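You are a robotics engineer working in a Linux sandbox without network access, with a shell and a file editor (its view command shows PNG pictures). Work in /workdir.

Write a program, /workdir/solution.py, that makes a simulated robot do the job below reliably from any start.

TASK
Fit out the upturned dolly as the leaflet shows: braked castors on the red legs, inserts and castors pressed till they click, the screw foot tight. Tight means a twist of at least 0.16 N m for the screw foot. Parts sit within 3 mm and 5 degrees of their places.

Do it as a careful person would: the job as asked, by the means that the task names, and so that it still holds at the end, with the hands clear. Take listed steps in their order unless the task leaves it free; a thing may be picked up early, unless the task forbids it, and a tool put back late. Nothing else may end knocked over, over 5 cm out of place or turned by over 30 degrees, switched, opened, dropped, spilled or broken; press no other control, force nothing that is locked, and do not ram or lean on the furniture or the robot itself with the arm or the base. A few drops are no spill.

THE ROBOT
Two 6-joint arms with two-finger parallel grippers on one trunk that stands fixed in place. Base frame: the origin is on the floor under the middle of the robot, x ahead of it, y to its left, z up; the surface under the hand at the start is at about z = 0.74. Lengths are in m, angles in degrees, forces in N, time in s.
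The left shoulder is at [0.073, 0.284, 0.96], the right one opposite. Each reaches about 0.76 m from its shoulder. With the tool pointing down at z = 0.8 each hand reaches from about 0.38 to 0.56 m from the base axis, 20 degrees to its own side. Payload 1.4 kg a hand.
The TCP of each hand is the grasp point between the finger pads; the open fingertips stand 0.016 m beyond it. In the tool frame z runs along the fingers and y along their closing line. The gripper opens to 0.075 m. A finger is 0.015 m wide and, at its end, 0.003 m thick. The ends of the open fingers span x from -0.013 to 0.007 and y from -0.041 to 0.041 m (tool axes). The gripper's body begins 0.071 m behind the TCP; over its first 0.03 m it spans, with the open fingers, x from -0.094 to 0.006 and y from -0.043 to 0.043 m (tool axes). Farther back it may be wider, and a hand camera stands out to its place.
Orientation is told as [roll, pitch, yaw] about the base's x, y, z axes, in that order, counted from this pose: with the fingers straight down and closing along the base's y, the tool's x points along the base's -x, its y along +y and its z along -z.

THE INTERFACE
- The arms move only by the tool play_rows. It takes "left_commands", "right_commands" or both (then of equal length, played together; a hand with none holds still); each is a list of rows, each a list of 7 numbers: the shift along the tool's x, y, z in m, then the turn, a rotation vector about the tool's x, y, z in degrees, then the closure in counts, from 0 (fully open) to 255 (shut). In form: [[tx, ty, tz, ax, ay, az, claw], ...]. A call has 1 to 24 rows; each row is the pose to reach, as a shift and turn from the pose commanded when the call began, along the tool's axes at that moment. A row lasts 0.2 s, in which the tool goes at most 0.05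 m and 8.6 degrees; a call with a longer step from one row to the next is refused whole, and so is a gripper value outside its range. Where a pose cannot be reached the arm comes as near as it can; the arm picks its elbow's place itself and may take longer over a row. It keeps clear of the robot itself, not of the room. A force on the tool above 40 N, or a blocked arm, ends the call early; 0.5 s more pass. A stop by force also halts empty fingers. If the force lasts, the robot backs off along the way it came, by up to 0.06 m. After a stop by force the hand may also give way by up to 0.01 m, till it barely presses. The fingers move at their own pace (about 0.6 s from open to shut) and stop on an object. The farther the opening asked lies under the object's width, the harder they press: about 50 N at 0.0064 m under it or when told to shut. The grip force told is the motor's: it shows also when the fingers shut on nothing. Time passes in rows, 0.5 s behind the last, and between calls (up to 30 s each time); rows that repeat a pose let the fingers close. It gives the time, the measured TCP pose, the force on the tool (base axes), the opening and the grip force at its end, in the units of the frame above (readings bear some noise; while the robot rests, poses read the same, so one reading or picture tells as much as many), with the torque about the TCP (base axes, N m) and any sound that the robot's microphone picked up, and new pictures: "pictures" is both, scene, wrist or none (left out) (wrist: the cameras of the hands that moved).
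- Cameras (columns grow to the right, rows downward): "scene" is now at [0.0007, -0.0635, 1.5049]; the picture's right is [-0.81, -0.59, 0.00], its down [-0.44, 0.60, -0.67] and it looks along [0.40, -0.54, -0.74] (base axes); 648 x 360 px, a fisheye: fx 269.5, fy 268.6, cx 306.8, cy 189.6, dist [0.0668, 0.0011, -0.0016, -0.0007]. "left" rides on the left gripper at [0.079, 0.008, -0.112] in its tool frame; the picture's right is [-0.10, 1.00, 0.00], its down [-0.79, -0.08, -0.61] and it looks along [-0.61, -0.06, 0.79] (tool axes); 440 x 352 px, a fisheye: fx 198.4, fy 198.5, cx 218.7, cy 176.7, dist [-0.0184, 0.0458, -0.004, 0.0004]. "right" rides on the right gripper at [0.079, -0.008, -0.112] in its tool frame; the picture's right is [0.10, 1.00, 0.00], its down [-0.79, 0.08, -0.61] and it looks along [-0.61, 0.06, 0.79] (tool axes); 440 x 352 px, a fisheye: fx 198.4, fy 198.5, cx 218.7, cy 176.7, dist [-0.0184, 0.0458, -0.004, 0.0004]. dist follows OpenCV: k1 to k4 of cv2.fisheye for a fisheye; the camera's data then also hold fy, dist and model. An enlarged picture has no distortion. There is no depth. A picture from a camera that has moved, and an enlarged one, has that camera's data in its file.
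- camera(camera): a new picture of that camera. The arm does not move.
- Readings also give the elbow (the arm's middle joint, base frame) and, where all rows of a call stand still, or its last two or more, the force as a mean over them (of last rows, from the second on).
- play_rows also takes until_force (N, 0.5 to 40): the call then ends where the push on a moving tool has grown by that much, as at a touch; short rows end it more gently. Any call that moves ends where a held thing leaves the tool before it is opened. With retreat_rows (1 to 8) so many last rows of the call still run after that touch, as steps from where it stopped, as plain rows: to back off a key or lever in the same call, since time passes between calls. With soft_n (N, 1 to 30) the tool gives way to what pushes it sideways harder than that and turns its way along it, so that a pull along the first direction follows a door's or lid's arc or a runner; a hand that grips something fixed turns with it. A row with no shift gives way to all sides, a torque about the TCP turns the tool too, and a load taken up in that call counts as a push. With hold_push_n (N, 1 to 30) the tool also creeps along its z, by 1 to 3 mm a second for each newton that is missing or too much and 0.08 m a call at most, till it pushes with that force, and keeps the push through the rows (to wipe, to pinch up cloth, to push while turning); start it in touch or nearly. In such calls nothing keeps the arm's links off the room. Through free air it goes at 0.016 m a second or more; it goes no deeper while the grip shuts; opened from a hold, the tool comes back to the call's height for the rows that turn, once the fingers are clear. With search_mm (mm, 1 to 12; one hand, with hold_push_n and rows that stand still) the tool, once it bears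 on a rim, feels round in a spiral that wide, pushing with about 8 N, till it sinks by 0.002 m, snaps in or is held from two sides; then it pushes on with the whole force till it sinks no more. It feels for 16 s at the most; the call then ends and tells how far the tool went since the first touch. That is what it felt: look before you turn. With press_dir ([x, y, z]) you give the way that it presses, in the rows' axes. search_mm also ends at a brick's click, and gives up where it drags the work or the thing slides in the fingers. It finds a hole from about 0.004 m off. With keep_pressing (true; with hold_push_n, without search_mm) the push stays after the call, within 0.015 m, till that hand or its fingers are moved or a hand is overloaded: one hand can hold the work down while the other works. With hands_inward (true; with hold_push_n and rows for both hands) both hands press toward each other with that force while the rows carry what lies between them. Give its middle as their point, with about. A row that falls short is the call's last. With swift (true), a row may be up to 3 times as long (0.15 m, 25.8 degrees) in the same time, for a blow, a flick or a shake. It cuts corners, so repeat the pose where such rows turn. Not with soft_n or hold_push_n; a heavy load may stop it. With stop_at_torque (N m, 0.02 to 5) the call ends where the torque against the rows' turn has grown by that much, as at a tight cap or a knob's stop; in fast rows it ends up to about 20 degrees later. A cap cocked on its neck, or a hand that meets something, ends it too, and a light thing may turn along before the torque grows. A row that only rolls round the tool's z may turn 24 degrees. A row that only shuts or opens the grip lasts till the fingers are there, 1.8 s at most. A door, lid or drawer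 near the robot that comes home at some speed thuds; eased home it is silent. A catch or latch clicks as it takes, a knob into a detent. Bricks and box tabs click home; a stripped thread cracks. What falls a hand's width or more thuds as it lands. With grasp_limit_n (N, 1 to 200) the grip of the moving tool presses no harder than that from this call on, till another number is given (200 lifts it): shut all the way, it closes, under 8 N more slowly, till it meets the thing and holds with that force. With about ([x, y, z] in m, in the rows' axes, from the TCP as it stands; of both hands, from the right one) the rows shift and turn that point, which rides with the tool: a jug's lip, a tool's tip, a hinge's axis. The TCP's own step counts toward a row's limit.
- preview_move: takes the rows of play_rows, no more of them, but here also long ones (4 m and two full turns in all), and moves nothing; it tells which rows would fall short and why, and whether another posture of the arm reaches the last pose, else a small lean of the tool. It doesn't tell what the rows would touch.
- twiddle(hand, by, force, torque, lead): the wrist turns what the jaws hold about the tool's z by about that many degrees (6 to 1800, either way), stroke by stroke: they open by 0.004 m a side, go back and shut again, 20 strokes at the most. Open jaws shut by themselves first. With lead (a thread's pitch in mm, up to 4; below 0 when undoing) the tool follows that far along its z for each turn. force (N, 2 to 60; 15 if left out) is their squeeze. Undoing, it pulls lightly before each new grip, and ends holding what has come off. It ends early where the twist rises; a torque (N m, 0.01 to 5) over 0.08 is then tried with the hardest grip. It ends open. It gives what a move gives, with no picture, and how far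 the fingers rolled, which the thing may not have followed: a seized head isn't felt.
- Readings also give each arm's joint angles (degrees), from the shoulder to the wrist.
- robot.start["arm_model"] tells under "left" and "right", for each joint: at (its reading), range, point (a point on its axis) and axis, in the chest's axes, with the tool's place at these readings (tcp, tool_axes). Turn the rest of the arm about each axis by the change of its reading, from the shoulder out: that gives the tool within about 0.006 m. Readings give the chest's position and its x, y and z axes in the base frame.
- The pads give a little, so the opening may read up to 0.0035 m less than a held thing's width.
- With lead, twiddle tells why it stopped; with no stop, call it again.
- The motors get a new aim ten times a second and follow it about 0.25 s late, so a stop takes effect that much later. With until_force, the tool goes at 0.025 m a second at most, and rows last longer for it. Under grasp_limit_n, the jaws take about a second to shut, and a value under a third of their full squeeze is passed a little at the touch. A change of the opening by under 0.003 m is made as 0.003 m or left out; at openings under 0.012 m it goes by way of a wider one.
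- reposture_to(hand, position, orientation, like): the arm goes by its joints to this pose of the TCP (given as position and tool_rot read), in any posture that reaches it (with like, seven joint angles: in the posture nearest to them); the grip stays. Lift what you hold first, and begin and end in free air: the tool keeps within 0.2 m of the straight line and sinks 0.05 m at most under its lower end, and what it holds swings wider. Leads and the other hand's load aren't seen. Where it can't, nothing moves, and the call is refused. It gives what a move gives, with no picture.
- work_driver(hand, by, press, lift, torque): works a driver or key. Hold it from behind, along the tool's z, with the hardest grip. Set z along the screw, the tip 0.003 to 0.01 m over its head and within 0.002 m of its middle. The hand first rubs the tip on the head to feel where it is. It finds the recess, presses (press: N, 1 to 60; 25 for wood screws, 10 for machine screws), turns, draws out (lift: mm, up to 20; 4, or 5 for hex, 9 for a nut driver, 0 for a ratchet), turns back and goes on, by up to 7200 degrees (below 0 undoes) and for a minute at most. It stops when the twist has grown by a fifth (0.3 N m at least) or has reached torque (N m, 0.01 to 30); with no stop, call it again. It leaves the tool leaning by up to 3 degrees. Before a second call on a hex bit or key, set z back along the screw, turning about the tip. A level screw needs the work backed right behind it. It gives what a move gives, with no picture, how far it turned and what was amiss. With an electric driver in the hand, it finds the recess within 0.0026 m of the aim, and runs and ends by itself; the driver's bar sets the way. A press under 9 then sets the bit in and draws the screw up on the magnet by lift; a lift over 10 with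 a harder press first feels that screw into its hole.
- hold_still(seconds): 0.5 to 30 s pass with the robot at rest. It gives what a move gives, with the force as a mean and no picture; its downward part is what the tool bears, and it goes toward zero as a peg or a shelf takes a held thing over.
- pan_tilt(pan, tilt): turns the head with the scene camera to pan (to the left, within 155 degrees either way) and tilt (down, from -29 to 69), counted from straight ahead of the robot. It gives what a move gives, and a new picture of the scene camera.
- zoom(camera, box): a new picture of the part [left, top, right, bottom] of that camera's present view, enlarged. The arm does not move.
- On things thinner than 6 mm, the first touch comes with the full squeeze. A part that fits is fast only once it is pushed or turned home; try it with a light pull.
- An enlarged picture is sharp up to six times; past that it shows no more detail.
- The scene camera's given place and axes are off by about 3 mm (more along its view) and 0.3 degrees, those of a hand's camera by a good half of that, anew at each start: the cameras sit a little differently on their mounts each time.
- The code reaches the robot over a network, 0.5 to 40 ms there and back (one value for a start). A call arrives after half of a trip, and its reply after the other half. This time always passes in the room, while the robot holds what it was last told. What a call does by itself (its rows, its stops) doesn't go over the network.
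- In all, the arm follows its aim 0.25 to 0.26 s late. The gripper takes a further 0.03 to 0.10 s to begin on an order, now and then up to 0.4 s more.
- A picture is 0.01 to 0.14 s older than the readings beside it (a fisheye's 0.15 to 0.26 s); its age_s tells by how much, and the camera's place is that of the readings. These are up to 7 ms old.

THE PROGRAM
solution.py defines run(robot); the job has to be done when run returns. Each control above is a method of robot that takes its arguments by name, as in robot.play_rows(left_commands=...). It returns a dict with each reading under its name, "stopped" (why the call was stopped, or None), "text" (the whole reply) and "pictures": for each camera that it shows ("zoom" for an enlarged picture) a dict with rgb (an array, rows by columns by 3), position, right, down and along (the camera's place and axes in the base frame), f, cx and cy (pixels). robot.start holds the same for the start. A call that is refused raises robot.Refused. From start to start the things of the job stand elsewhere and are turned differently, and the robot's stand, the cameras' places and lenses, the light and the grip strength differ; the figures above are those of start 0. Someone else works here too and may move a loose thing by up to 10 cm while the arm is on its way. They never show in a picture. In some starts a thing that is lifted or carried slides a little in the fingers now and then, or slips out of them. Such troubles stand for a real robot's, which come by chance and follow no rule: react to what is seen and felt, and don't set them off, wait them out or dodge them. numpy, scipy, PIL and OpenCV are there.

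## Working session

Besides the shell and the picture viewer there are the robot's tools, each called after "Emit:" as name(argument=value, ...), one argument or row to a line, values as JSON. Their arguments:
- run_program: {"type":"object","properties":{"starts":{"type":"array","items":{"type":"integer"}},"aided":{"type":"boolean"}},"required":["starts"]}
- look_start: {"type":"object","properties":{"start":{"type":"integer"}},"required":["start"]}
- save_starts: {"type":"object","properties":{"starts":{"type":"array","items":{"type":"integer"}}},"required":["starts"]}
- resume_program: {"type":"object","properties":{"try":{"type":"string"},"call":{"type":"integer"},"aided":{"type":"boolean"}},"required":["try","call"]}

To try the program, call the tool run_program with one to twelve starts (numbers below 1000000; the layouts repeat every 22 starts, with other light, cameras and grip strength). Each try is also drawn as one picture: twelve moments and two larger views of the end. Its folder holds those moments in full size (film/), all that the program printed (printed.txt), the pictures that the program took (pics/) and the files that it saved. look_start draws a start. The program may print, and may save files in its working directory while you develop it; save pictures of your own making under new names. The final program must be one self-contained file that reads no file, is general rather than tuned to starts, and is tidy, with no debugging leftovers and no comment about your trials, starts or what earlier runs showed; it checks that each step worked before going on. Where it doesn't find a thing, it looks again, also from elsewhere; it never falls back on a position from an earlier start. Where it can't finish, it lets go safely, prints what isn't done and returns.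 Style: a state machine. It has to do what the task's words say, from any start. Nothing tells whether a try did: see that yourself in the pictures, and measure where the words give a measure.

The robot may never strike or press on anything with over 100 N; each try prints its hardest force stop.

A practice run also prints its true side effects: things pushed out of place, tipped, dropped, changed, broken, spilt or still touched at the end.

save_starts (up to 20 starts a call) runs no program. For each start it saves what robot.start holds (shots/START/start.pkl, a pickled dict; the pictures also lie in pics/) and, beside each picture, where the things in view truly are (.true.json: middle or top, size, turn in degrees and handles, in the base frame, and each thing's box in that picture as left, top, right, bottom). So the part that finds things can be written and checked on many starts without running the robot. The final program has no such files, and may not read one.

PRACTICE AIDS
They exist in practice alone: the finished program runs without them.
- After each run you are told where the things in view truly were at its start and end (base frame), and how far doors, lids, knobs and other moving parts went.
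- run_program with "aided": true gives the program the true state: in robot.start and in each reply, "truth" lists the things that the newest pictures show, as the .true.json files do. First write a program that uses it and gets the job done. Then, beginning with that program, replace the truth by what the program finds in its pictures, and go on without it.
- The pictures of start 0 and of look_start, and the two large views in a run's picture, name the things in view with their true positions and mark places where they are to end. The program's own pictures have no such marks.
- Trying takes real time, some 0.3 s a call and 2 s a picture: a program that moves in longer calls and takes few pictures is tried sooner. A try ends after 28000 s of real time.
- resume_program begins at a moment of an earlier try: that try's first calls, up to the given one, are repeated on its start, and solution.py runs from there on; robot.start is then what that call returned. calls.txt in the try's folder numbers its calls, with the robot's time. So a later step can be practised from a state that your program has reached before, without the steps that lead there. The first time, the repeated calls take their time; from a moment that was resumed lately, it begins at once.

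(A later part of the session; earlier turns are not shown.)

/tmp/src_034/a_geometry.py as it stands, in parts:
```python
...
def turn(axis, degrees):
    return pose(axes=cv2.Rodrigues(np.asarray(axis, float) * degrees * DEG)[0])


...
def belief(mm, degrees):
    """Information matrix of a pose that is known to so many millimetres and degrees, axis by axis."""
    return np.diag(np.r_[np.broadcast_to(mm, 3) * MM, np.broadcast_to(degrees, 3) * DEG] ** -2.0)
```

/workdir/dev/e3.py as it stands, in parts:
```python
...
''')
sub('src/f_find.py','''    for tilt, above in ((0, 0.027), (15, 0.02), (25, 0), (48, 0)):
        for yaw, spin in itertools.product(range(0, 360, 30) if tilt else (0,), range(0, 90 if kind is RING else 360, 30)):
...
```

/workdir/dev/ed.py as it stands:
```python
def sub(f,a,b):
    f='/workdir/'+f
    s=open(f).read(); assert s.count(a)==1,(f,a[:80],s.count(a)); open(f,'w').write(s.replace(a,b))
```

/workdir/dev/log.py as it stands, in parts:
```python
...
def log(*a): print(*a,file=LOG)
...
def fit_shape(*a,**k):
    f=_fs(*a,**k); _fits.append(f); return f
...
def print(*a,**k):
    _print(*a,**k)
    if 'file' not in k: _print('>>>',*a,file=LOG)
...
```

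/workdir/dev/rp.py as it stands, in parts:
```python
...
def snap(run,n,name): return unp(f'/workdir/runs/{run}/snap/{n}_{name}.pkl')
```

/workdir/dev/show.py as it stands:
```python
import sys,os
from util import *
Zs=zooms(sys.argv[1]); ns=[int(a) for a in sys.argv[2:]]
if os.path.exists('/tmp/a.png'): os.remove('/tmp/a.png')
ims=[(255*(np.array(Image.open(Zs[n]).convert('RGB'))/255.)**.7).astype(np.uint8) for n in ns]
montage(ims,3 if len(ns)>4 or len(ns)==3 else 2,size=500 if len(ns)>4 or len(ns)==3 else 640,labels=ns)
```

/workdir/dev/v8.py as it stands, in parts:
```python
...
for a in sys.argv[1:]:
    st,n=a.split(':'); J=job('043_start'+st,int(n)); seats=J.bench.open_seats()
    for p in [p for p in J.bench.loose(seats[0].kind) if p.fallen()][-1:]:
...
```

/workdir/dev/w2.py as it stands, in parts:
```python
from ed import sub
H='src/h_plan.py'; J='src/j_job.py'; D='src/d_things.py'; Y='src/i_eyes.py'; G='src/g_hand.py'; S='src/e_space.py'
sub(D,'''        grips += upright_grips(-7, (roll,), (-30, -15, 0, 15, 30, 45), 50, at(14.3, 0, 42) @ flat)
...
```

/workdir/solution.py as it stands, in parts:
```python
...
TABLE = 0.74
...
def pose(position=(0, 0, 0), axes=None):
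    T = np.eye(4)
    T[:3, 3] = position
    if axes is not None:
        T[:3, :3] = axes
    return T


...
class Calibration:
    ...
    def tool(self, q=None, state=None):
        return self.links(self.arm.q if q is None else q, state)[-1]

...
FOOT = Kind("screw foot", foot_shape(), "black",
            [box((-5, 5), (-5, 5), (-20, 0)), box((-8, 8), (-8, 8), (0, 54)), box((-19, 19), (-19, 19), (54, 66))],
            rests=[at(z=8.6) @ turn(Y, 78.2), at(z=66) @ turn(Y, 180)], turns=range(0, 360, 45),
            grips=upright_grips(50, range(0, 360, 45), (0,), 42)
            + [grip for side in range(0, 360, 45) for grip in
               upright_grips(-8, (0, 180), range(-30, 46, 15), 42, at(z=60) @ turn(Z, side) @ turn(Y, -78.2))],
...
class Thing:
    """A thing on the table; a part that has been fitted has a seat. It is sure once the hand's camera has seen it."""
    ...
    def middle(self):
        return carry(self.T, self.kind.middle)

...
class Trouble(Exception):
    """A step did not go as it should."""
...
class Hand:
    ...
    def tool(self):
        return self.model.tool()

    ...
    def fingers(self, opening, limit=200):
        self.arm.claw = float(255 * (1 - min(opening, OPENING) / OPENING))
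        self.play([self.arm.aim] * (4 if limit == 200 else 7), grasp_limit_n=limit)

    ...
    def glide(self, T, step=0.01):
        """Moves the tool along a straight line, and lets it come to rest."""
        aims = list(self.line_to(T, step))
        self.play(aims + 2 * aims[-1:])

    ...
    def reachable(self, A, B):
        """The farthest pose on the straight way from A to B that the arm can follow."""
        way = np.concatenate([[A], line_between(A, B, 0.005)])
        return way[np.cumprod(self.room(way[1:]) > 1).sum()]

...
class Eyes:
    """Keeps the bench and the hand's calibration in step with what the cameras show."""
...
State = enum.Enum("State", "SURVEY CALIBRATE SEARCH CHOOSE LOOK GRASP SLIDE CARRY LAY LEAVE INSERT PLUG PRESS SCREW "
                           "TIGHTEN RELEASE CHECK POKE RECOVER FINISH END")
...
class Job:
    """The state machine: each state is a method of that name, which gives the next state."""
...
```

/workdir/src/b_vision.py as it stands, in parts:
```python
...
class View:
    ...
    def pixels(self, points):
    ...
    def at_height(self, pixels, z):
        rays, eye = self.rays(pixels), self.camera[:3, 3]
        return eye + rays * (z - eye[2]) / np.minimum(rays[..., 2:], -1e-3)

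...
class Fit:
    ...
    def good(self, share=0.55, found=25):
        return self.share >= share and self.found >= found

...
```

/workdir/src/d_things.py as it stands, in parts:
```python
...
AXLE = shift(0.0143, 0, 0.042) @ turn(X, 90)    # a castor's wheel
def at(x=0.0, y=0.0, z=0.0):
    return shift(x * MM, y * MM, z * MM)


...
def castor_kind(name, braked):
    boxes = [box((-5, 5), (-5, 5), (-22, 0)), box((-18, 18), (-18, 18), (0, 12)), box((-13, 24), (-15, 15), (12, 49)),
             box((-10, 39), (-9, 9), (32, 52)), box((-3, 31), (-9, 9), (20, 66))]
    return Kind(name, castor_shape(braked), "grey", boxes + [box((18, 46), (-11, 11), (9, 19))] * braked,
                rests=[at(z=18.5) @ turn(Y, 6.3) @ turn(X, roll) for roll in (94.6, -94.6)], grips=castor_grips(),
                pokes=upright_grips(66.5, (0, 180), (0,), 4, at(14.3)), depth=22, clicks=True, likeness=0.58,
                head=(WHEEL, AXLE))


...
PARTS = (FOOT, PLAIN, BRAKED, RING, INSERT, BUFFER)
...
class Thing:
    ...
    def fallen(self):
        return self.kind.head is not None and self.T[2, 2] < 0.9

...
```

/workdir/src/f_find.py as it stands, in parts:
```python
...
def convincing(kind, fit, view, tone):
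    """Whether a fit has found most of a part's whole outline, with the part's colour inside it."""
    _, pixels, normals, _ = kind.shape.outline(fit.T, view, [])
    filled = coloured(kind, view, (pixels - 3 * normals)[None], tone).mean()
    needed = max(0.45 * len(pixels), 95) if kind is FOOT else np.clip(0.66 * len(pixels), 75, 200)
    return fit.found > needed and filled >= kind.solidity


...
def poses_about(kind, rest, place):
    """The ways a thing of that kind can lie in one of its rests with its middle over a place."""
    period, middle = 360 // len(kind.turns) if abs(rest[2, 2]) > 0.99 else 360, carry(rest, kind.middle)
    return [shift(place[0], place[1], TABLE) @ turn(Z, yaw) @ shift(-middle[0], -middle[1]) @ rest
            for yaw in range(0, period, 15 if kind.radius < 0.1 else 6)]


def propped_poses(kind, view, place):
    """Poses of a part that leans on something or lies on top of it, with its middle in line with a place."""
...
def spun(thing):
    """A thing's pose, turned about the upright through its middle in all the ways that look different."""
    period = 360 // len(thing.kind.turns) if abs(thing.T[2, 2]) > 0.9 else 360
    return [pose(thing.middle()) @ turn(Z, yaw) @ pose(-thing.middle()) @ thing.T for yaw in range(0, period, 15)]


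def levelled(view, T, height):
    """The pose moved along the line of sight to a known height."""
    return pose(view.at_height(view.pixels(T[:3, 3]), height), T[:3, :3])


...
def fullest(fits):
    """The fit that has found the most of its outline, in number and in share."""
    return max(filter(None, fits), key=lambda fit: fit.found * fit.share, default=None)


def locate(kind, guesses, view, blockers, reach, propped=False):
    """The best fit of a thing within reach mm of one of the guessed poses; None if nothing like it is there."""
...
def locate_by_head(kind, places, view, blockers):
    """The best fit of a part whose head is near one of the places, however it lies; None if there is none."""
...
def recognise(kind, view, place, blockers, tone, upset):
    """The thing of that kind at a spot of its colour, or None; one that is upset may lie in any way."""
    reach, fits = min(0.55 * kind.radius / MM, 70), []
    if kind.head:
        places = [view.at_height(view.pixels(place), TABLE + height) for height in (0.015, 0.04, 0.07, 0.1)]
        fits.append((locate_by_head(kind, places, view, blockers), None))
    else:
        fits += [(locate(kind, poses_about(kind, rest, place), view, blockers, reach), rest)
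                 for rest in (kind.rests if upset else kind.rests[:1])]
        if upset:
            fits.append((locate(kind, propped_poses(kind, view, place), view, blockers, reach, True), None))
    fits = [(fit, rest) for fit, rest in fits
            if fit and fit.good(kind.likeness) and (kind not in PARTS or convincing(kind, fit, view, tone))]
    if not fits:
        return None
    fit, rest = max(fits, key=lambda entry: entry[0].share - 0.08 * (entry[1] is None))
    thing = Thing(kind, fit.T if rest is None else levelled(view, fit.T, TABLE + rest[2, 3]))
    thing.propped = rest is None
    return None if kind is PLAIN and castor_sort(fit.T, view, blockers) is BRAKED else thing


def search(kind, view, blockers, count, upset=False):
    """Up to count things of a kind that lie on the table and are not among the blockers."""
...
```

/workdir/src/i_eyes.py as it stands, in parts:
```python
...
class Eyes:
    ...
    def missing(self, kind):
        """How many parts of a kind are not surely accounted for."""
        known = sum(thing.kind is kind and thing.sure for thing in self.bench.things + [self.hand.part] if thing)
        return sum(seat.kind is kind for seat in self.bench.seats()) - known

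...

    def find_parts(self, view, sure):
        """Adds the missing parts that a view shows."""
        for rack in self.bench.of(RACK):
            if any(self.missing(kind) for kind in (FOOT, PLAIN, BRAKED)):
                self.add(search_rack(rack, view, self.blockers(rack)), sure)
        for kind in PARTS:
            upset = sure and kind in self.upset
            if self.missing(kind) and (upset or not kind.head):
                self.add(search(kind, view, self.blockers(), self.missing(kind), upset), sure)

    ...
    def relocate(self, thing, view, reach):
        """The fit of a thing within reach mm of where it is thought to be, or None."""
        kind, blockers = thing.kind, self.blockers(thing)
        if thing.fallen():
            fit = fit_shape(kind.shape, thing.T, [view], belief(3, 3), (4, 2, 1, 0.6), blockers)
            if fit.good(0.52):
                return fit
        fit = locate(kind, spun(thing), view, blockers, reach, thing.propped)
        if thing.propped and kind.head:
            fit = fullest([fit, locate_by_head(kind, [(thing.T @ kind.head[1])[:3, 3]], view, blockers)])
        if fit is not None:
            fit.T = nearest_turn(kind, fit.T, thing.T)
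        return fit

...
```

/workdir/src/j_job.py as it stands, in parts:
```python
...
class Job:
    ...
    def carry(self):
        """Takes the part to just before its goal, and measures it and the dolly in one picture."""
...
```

```bash
cd /workdir/dev; tail -3 /tmp/o1.txt; cat > w3.py <<'E'
from ed import sub
F='src/f_find.py'; D='src/d_things.py'; Y='src/i_eyes.py'
sub(D,"rests=[at(z=18.5) @ turn(Y, 6.3) @ turn(X, roll) for roll in (94.6, -94.6)]","rests=[at(z=18.9) @ turn(X, roll) for roll in (95.8, -95.8)]")
sub(F,'''        fits.append((locate_by_head(kind, places, view, blockers), None))
    else:
        fits += [(locate(kind, poses_about(kind, rest, place), view, blockers, reach), rest)
                 for rest in (kind.rests if upset else kind.rests[:1])]
        if upset:
            fits.append((locate(kind, propped_poses(kind, view, place), view, blockers, reach, True), None))
''','''        fit = locate_by_head(kind, places, view, blockers)
        if fit is None:
            return None
        fits, place, reach = [(fit, None)], view.at_height(view.pixels(carry(fit.T, kind.middle)), place[2]), 8
    elif upset:
        fits = [(locate(kind, propped_poses(kind, view, place), view, blockers, reach, True), None)]
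    fits += [(locate(kind, poses_about(kind, rest, place), view, blockers, reach), rest)
             for rest in (kind.rests if upset else kind.rests[:1])]
''')
sub(Y,'''        if thing.fallen():
            fit = fit_shape(kind.shape, thing.T, [view], belief(3, 3), (4, 2, 1, 0.6), blockers)
            if fit.good(0.52):
                return fit
        fit = locate(kind, spun(thing), view, blockers, reach, thing.propped)
        if thing.propped and kind.head:
            fit = fullest([fit, locate_by_head(kind, [(thing.T @ kind.head[1])[:3, 3]], view, blockers)])
''','''        fit = locate(kind, spun(thing), view, blockers, reach, thing.propped)
        if thing.propped and kind.head:
            near = fit_shape(kind.shape, thing.T, [view], belief(3, 3), (4, 2, 1, 0.6), blockers)
            head = (thing.T @ kind.head[1])[:3, 3]
            fit = near if near.good(0.52) else fullest([near, fit, locate_by_head(kind, [head], view, blockers)])
''')
E
python w3.py; cat > v9.py <<'E'
from rp import *
import re
for st in sys.argv[1:]:
    run='043_start'+st; L=open('/workdir/runs/%s/log.txt'%run).read().split('\n'); seen=[]
    for i,l in enumerate(L):
        if 'FOUND' in l:
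            n=int(re.search(r'#(\d+)',next(x for x in L[i:] if x.startswith('   parts'))).group(1))
            pos=np.array(eval(l[l.index('['):l.index(']')+1]))
            if any(np.linalg.norm(pos-p)<.02 for p in seen): continue
            seen.append(pos)
            J,a=snap(run,n,'find_parts'); J.bench.failures=[]; before=list(J.bench.things); t=time.time()
            J.eyes.find_parts(*a)
            new=[t for t in J.bench.things if t not in before]
            print(st,n,l[9:].strip(),'=>',[(p.kind.name[:6],(p.T@p.kind.head[1])[:3,3].round(3).tolist(),p.T[2,:3].round(2).tolist(),'propped' if p.propped else 'REST') for p in new],'%.0fs'%(time.time()-t),flush=True)
E
(python v9.py 0 1 2 3 5 > /tmp/o1.txt 2>&1 &); python v9.py 6 8 9 11 13 14 17; sleep 30; cat /tmp/o1.txt
```

```text
1:816 braked [ 0.37 -0.29  0.77] [ 0.9 -0.  -0.3] FISH w31>[ 0.29 -0.01] askew 48 | T g[29]>[0.34 0.  ] | SEAT0 g[20] l47/48 19s
2:667 plain  [ 0.41 -0.29  0.76] [ 1.   0.2 -0.2] FISH w62>[ 0.38 -0.13] askew 33 | T g[54]>[ 0.35 -0.05] | STAND-90 g[44] l41/54 19s
3:282 screw  [ 0.35 -0.26  0.78] [ 0.1  0.  -1. ] FISH w36>[ 0.36 -0.25] askew 51 | T g[11]>[ 0.37 -0.19] | SEAT0 g[18] l30/48 4s
6 111 plain castor [0.213, -0.263, 0.749] up [-0.03  1.   -0.06] => [('plain ', [0.213, -0.262, 0.755], [-0.01, 1.0, -0.1], 'REST')] 25s
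6 114 plain castor [0.425, -0.201, 0.761] up [-0.98 -0.02 -0.17] => [('plain ', [0.425, -0.201, 0.76], [-0.99, -0.03, -0.17], 'propped')] 47s
6 127 plain castor [0.301, 0.0, 0.755] up [-0.13 -0.99 -0.06] => [('plain ', [0.301, 0.0, 0.754], [-0.13, -0.99, -0.06], 'propped')] 19s
8 47 screw foot [0.411, -0.116, 0.834] up [-0.41  0.23  0.88] => [('screw ', [0.411, -0.116, 0.834], [-0.41, 0.23, 0.88], 'propped')] 45s
8 103 plain castor [0.209, -0.207, 0.751] up [-0.    1.   -0.09] => [('plain ', [0.209, -0.207, 0.754], [0.0, 0.99, -0.11], 'REST')] 23s
8 106 plain castor [0.487, -0.215, 0.752] up [ 0.01 -1.   -0.08] => [('plain ', [0.486, -0.215, 0.755], [0.0, -1.0, -0.1], 'REST')] 33s
8 117 plain castor [0.219, -0.192, 0.788] up [ 0.1   0.96 -0.26] => [('plain ', [0.208, -0.207, 0.755], [0.01, 0.99, -0.1], 'REST')] 18s
9 105 plain castor [0.462, -0.237, 0.75] up [-0.03 -1.   -0.08] => [('plain ', [0.459, -0.236, 0.755], [0.0, -1.0, -0.1], 'REST')] 26s
9 110 plain castor [0.185, -0.214, 0.753] up [ 0.22  0.97 -0.1 ] => [('plain ', [0.185, -0.214, 0.753], [0.22, 0.97, -0.09], 'propped')] 16s
11 112 plain castor [0.208, -0.25, 0.753] up [ 0.02  0.99 -0.11] => [('plain ', [0.208, -0.25, 0.754], [0.0, 0.99, -0.11], 'REST')] 12s
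11 137 plain castor [0.422, -0.167, 0.803] up [-0.1  -0.33  0.94] => [] 18s
13 111 plain castor [0.272, -0.231, 0.729] up [-0.11 -0.04 -0.99] => [] 25s
13 114 plain castor [0.477, -0.216, 0.789] up [ 0.98 -0.07  0.2 ] => [('plain ', [0.477, -0.215, 0.79], [0.98, -0.07, 0.2], 'propped')] 12s
13 116 plain castor [0.486, -0.221, 0.766] up [ 0.99  0.05 -0.1 ] => [('plain ', [0.486, -0.221, 0.766], [0.99, 0.06, -0.1], 'propped')] 14s
14 104 plain castor [0.196, -0.201, 0.752] up [-0.    0.99 -0.11] => [('plain ', [0.196, -0.202, 0.755], [-0.0, 0.99, -0.1], 'REST')] 33s
14 107 plain castor [0.514, -0.274, 0.853] up [ 0.42  0.62 -0.66] => [('plain ', [0.515, -0.274, 0.853], [0.44, 0.62, -0.65], 'propped')] 35s
14 111 plain castor [0.423, -0.178, 0.818] up [ 0.86 -0.42  0.31] => [('plain ', [0.423, -0.178, 0.818], [0.86, -0.42, 0.31], 'propped')] 13s
14 117 plain castor [0.28, -0.03, 0.752] up [ 0.02  0.99 -0.1 ] => [('plain ', [0.279, -0.031, 0.755], [0.01, 0.99, -0.1], 'REST')] 22s
14 131 plain castor [0.591, -0.293, 0.795] up [-0.   -0.76  0.65] => [] 17s
17 144 plain castor [0.438, -0.21, 0.753] up [ 0.01 -1.   -0.09] => [('plain ', [0.437, -0.21, 0.755], [0.0, -1.0, -0.1], 'REST')] 20s
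17 171 plain castor [0.278, 0.015, 0.752] up [-0.   -0.99 -0.1 ] => [('plain ', [0.276, 0.014, 0.755], [-0.0, -0.99, -0.1], 'REST')] 34s
17 191 plain castor [0.298, 0.032, 0.756] up [ 0.01 -0.99 -0.13] => [('plain ', [0.298, 0.033, 0.754], [0.0, -0.99, -0.11], 'REST')] 33s
17 200 plain castor [0.549, -0.661, 0.793] up [0.12 0.75 0.65] => [('plain ', [0.549, -0.66, 0.792], [0.44, 0.75, 0.49], 'propped')] 31s
Still running in the background as job /tmp/bash_jobs.1000/6343db4a2331 (pid 11660).
```

```bash
cd /workdir/dev; cat /tmp/o1.txt | cut -c1-200; cat > v10.py <<'E'
from rp import *
import dv
for a in sys.argv[1:]:
    st,n=a.split(':'); J,args=snap('043_start'+st,int(n),'find_parts'); J.bench.failures=[]
    _l=dv.locate_by_head
    def l(*a):
        f=_l(*a); print('  head',f and ('%d/%.2f'%(f.found,f.share),(f.T@AXLE)[:3,3].round(3),f.T[2,:3].round(2))); return f
    dv.locate_by_head=l
    _c=dv.convincing
    def c(k,f,v,t):
        r=_c(k,f,v,t); print('  conv',r,'%d/%.2f'%(f.found,f.share),f.T[2,:3].round(2)); return r
    dv.convincing=c
    print(a,[J.eyes.missing(k) for k in PARTS],[k.name for k in J.eyes.upset]); J.eyes.find_parts(*args); print([J.eyes.missing(k) for k in PARTS]); dv.locate_by_head=_l; dv.convincing=_c
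E
python v10.py 11:137 13:111; grep -n "#137" -B3 ../runs/043_start11/log.txt | cut -c1-150
```

```text
0 102 plain castor [0.232, -0.172, 0.749] up [-0.97 -0.08 -0.22] => [('plain ', [0.232, -0.172, 0.749], [-0.97, -0.08, -0.22], 'propped')] 20s
0 105 plain castor [0.402, -0.272, 0.764] up [ 0.99 -0.01 -0.16] => [('plain ', [0.402, -0.272, 0.764], [0.99, -0.01, -0.16], 'propped')] 37s
0 109 plain castor [0.312, 0.019, 0.761] up [ 0.99  0.01 -0.16] => [('plain ', [0.312, 0.019, 0.761], [0.99, 0.01, -0.16], 'propped')] 26s
0 121 plain castor [0.269, 0.026, 0.754] up [-0.    0.99 -0.12] => [('plain ', [0.269, 0.026, 0.754], [-0.0, 0.99, -0.11], 'REST')] 21s
0 137 plain castor [0.291, -0.019, 0.75] up [ 0.02 -0.99 -0.11] => [('plain ', [0.289, -0.02, 0.755], [-0.0, -0.99, -0.1], 'REST')] 43s
0 148 plain castor [0.299, 0.035, 0.749] up [ 0.06 -0.99 -0.08] => [('plain ', [0.298, 0.034, 0.755], [0.0, -0.99, -0.1], 'REST')] 24s
1 110 plain castor [0.251, -0.21, 0.752] up [ 0.    0.99 -0.12] => [('plain ', [0.251, -0.21, 0.754], [0.0, 0.99, -0.11], 'REST')] 34s
1 113 plain castor [0.508, -0.218, 0.753] up [ 0.01  0.99 -0.12] => [('plain ', [0.508, -0.218, 0.754], [0.0, 0.99, -0.11], 'REST')] 29s
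1 118 plain castor [0.351, -0.005, 0.754] up [ 0.01  0.99 -0.1 ] => [('plain ', [0.35, -0.005, 0.755], [0.0, 0.99, -0.1], 'REST')] 33s
1 138 braked castor [0.368, -0.275, 0.765] up [ 0.94 -0.01 -0.33] => [('braked', [0.368, -0.275, 0.765], [0.94, -0.01, -0.33], 'propped')] 31s
2 128 plain castor [0.415, -0.272, 0.764] up [ 0.97  0.16 -0.18] => [('plain ', [0.414, -0.271, 0.764], [0.97, 0.17, -0.17], 'propped')] 23s
2 149 plain castor [0.387, -0.073, 0.758] up [-0.34 -0.75 -0.56] => [('plain ', [0.387, -0.072, 0.757], [-0.34, -0.76, -0.56], 'propped')] 36s
2 153 plain castor [0.426, -0.04, 0.753] up [ 0.02  1.   -0.08] => [('plain ', [0.425, -0.04, 0.755], [0.0, 0.99, -0.1], 'REST')] 26s
3 58 screw foot [0.353, -0.263, 0.748] up [ 0.06  0.03 -1.  ] => [('screw ', [0.353, -0.263, 0.747], [0.05, -0.02, -1.0], 'propped')] 13s
5 107 plain castor [0.416, -0.226, 0.763] up [-0.97  0.   -0.25] => [('plain ', [0.415, -0.226, 0.764], [-0.97, 0.0, -0.26], 'propped')] 43s
5 110 plain castor [0.246, -0.169, 0.818] up [-0.11 -0.25  0.96] => [('plain ', [0.246, -0.169, 0.818], [-0.11, -0.25, 0.96], 'propped')] 29s
5 120 plain castor [0.333, -0.059, 0.753] up [-0.01 -0.99 -0.13] => [('plain ', [0.332, -0.059, 0.754], [-0.0, -0.99, -0.11], 'REST')] 33s
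5 133 braked castor [0.338, -0.229, 0.749] up [-0.12 -0.99 -0.08] => [('braked', [0.338, -0.229, 0.748], [-0.12, -0.99, -0.08], 'propped')] 28s
5 136 braked castor [0.477, -0.228, 0.776] up [-0.97 -0.25 -0.03] => [('braked', [0.477, -0.228, 0.776], [-0.97, -0.25, -0.03], 'propped')] 30s
5 150 braked castor [0.621, -0.665, 0.855] up [-0.11 -0.99  0.11] => [('braked', [0.548, -0.567, 0.791], [0.58, -0.81, 0.09], 'propped')] 19s
11:137 [0, 1, 0, 0, 0, 0] ['screw foot', 'bumper ring', 'plain castor']
  head None
  head None
  head None
  head None
  head None
[0, 1, 0, 0, 0, 0]
13:111 [0, 1, 0, 0, 0, 0] ['plain castor']
  head None
  head ('109/0.41', array([ 0.317, -0.308,  0.867]), array([ 0.27, -0.67, -0.7 ]))
  head None
  head None
  head None
  head None
[0, 1, 0, 0, 0, 0]
519-   parts #136 missing [0, 1, 0, 0, 0, 0]
520-SEARCH t=1920 call=711 
521-   FOUND plain castor [0.422, -0.167, 0.803] up [-0.1  -0.33  0.94]
522:   parts #137 missing [0, 0, 0, 0, 0, 0]
```

View /workdir/runs/043_start17/film.png

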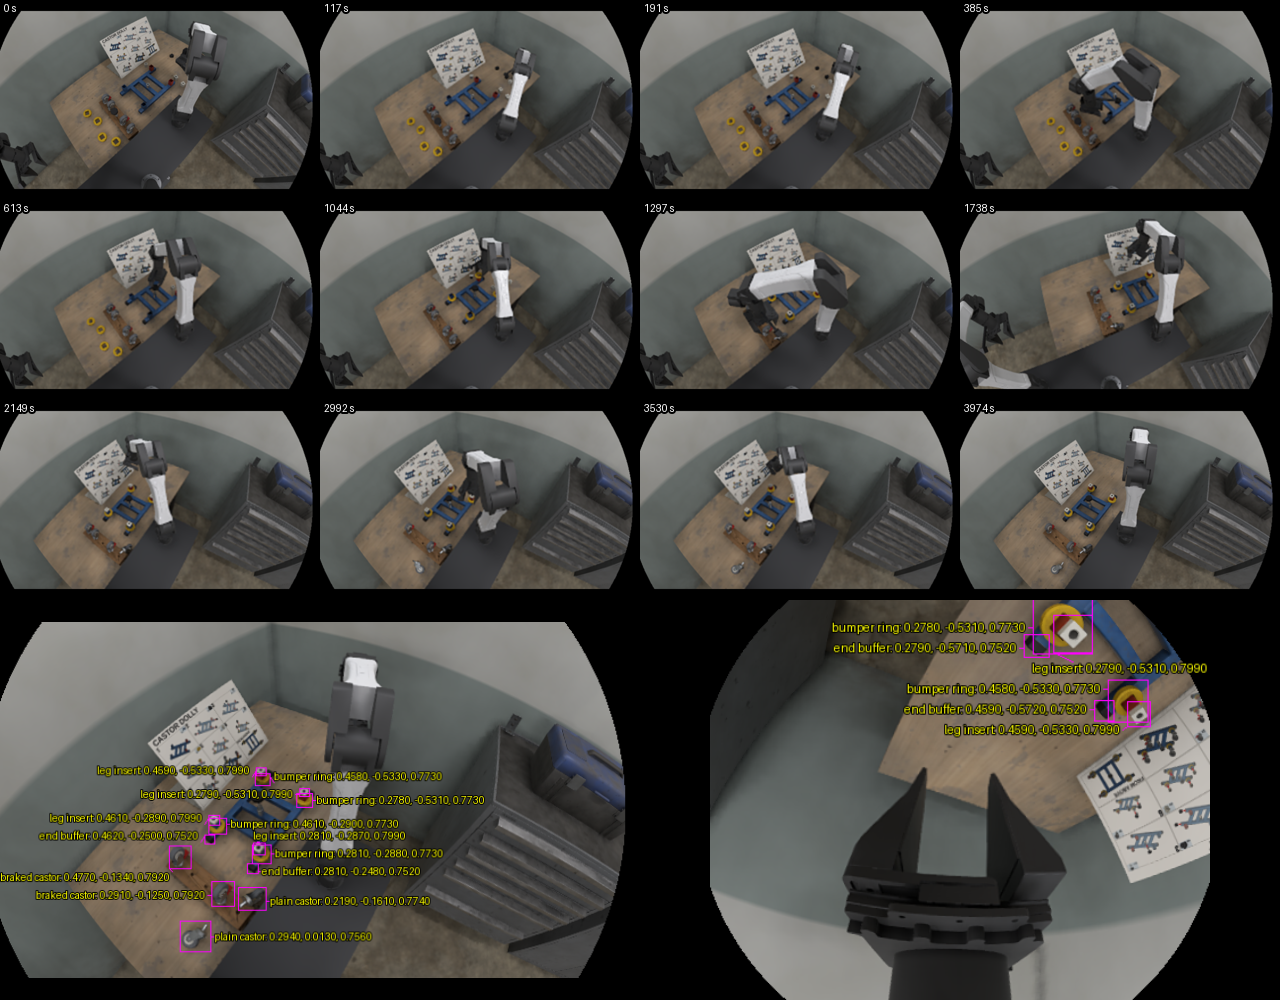

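```bash
cd /workdir/dev; grep -n "DROPPED plain" -A12 ../runs/043_start17/log.txt | head -14 | cut -c1-120; N=$(grep -A6 "DROPPED plain" ../runs/043_start17/log.txt | grep -o "parts #[0-9]*" | head -1 | tr -dc 0-9); echo $N; python show.py 043_start17 $N $((N+1)) $((N+2)) $((N+3)) $((N+4)) $((N+5)); python v10.py 17:$N 17:$((N+1)) 17:$((N+2))
```

```text
433:>>> grasp: DROPPED plain castor
434-RECOVER t=1257 call=609 
435-SEARCH t=1261 call=612 
436-   parts #106 missing [0, 1, 0, 0, 0, 0]
437-SEARCH t=1264 call=614 
438-   parts #107 missing [0, 1, 0, 0, 0, 0]
439-SEARCH t=1297 call=616 
440-   parts #108 missing [0, 1, 0, 0, 0, 0]
441-SEARCH t=1333 call=619 
442-   parts #109 missing [0, 1, 0, 0, 0, 0]
443-SEARCH t=1366 call=621 
444-   parts #110 missing [0, 1, 0, 0, 0, 0]
445-SEARCH t=1399 call=623 
--
106
17:106 [0, 1, 0, 0, 0, 0] ['screw foot', 'plain castor']
  head ('177/0.58', array([ 0.217, -0.179,  0.745]), array([-0.99, -0.05, -0.15]))
  conv False 177/0.58 [-0.99 -0.05 -0.15]
  head None
  head None
  head None
  head ('79/0.36', array([ 0.149, -0.207,  0.808]), array([0.03, 0.13, 0.99]))
[0, 1, 0, 0, 0, 0]
17:107 [0, 1, 0, 0, 0, 0] ['screw foot', 'plain castor']
  head ('165/0.49', array([ 0.213, -0.169,  0.79 ]), array([ 0.73, -0.36,  0.58]))
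  head None
  head None
  head None
  head ('82/0.46', array([ 0.155, -0.024,  0.869]), array([-0.99,  0.03,  0.12]))
  head ('127/0.46', array([ 0.365, -0.321,  0.778]), array([ 0.58, -0.57, -0.59]))
[0, 1, 0, 0, 0, 0]
17:108 [0, 1, 0, 0, 0, 0] ['screw foot', 'plain castor']
  head ('199/0.59', array([ 0.215, -0.177,  0.752]), array([ 0.82, -0.03, -0.57]))
  conv False 199/0.59 [ 0.82 -0.03 -0.57]
  head ('162/0.46', array([ 0.164, -0.153,  0.758]), array([ 0.64,  0.34, -0.69]))
  head ('130/0.55', array([ 0.173, -0.055,  0.79 ]), array([-0.01, -0.24,  0.97]))
  head ('129/0.37', array([ 0.165, -0.021,  0.836]), array([ 0.27,  0.37, -0.89]))
  head ('111/0.40', array([ 0.165, -0.206,  0.834]), array([-0.03,  0.38,  0.92]))
  head ('160/0.49', array([ 0.167, -0.138,  0.837]), array([-0.39, -0.33,  0.86]))
[0, 1, 0, 0, 0, 0]
```

View /tmp/a.png

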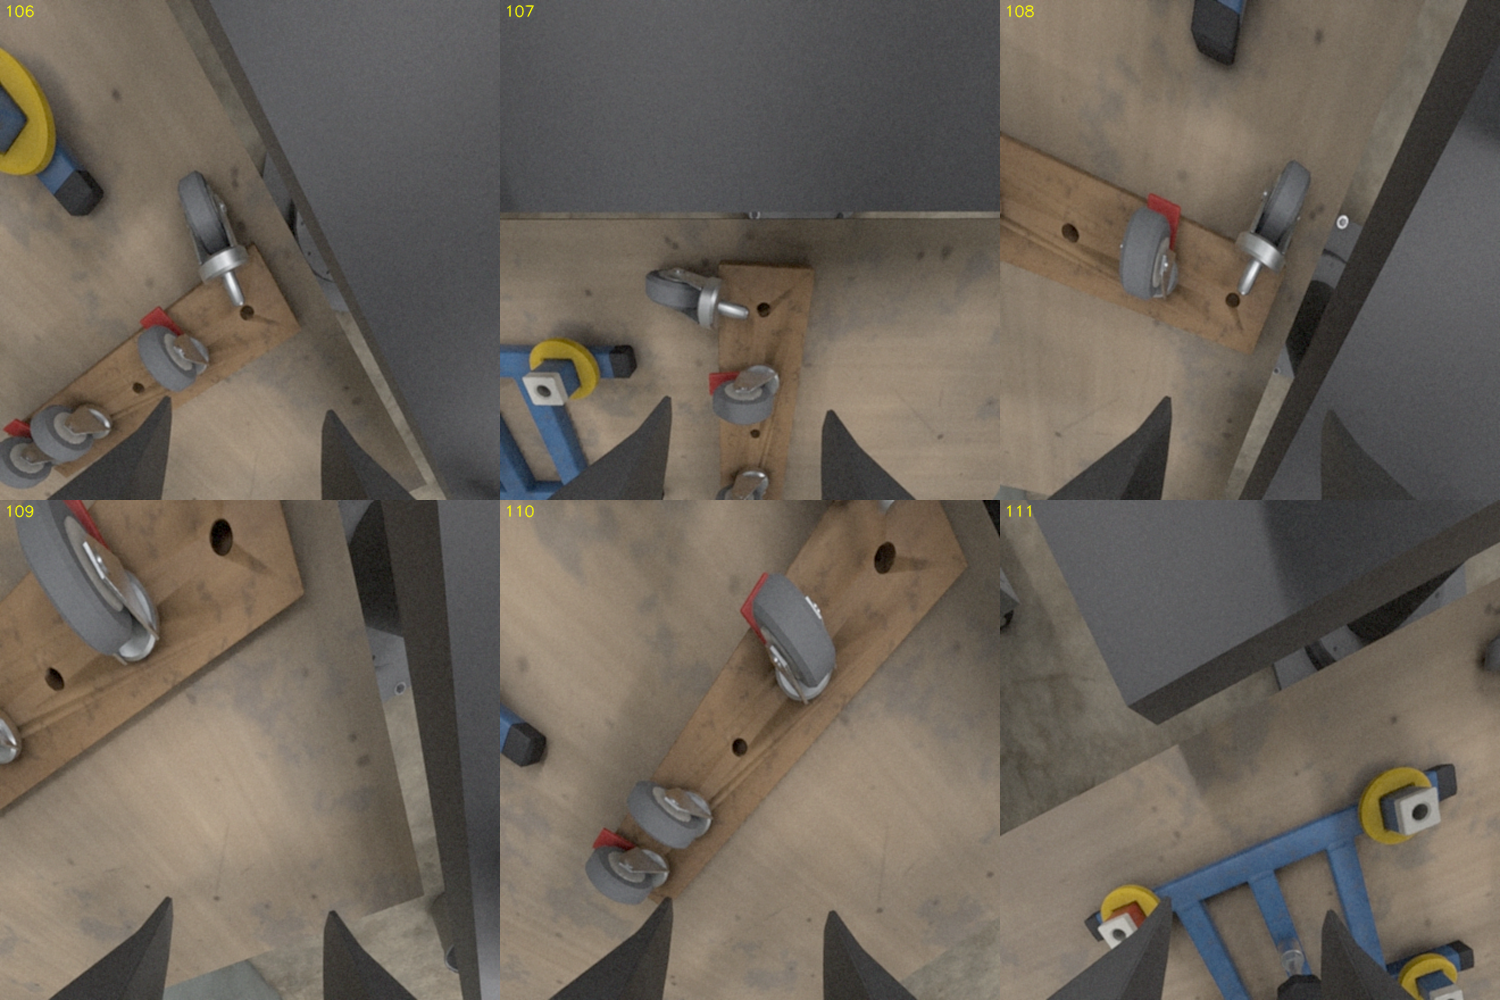

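```bash
cd /workdir/dev; cat > w4.py <<'E'
from ed import sub
F='src/f_find.py'
sub(F,'''    needed = max(0.45 * len(pixels), 95) if kind is FOOT else np.clip(0.66 * len(pixels), 75, 200)
''','''    needed = np.clip(0.66 * len(pixels), 75, 170 if kind.head else 200)
    if kind is FOOT:
        needed = max(0.45 * len(pixels), 95)
''')
sub(F,'''    thing = Thing(kind, fit.T if rest is None else levelled(view, fit.T, TABLE + rest[2, 3]))
''','''    sunk = max(TABLE - 0.004 - carry(fit.T, kind.points)[:, 2].min(), 0)
    thing = Thing(kind, levelled(view, fit.T, fit.T[2, 3] + sunk if rest is None else TABLE + rest[2, 3]))
''')
E
python w4.py; cat > x_slip.py <<'E'

# dev: let one plain and one braked castor (and in some starts the foot) fall once
SURVEYS=2
_grasp=Job.grasp
def grasp(s):
    part=s.move.part; T=part.T
    r=_grasp(s)
    if r is State.CARRY and part.kind.head:
        if not hasattr(s,'rng'): s.rng=np.random.default_rng(int(abs(s.home[1,3])*1e7)); s.count={'screw foot':int(s.rng.random()>.25),'plain castor':int(s.rng.random()<.65),'braked castor':int(s.rng.random()<.5)}
        k=part.kind.name; s.count[k]-=1
        if s.count[k]==-1 and T[2,2]>.99:
            hand=s.hand
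            hand.glide(hand.reachable(hand.tool(),pose(np.r_[s.rng.normal(0,.006,2),s.rng.uniform(0,.012)])@hand.tool()))
            hand.fingers(hand.arm.width+.008)
            raise Trouble('DROPPED '+part.kind.name)
    return r
Job.grasp=grasp
_add=Eyes.add
def add(s,parts,sure):
    for p in parts:
        if p.fallen() or p.propped: log('   FOUND',p.kind.name,p.middle().round(3).tolist(),'up',p.T[2,:3],'' if p.propped else 'REST')
    return _add(s,parts,sure)
Eyes.add=add
E
cd ..; dev/build.sh; python dev/lint.py; awk 'length>120' solution.py; dev/build.sh log.py x_slip.py; cd dev; (python v10.py 17:106 | tail -2 &) ; timeout 300 python p1.py 3 2>&1 | tail -5
```

```text
2421 solution.py
once: ['check', 'choose', 'grasp', 'plug', 'poke', 'press', 'recover', 'release', 'survey', 'tighten']
undefined: ['trouble']
attr never read set()
2559 solution.py
  conv True 177/0.58 [-0.99 -0.05 -0.15]
[0, 0, 0, 0, 0, 0]
3 1 40s max 8.5 (b57/0) b17/0 b145/40 | (i40/0) SLIDE40 b94/30 (b104/15) b34/10 | f0/0 | r0/0 r0/0 r0/0 (r117/30) r0/0 | i0/0 i0/0 i0/0 i120/30 | c0/0 c9/0 | c0/0 c59/15 |
```

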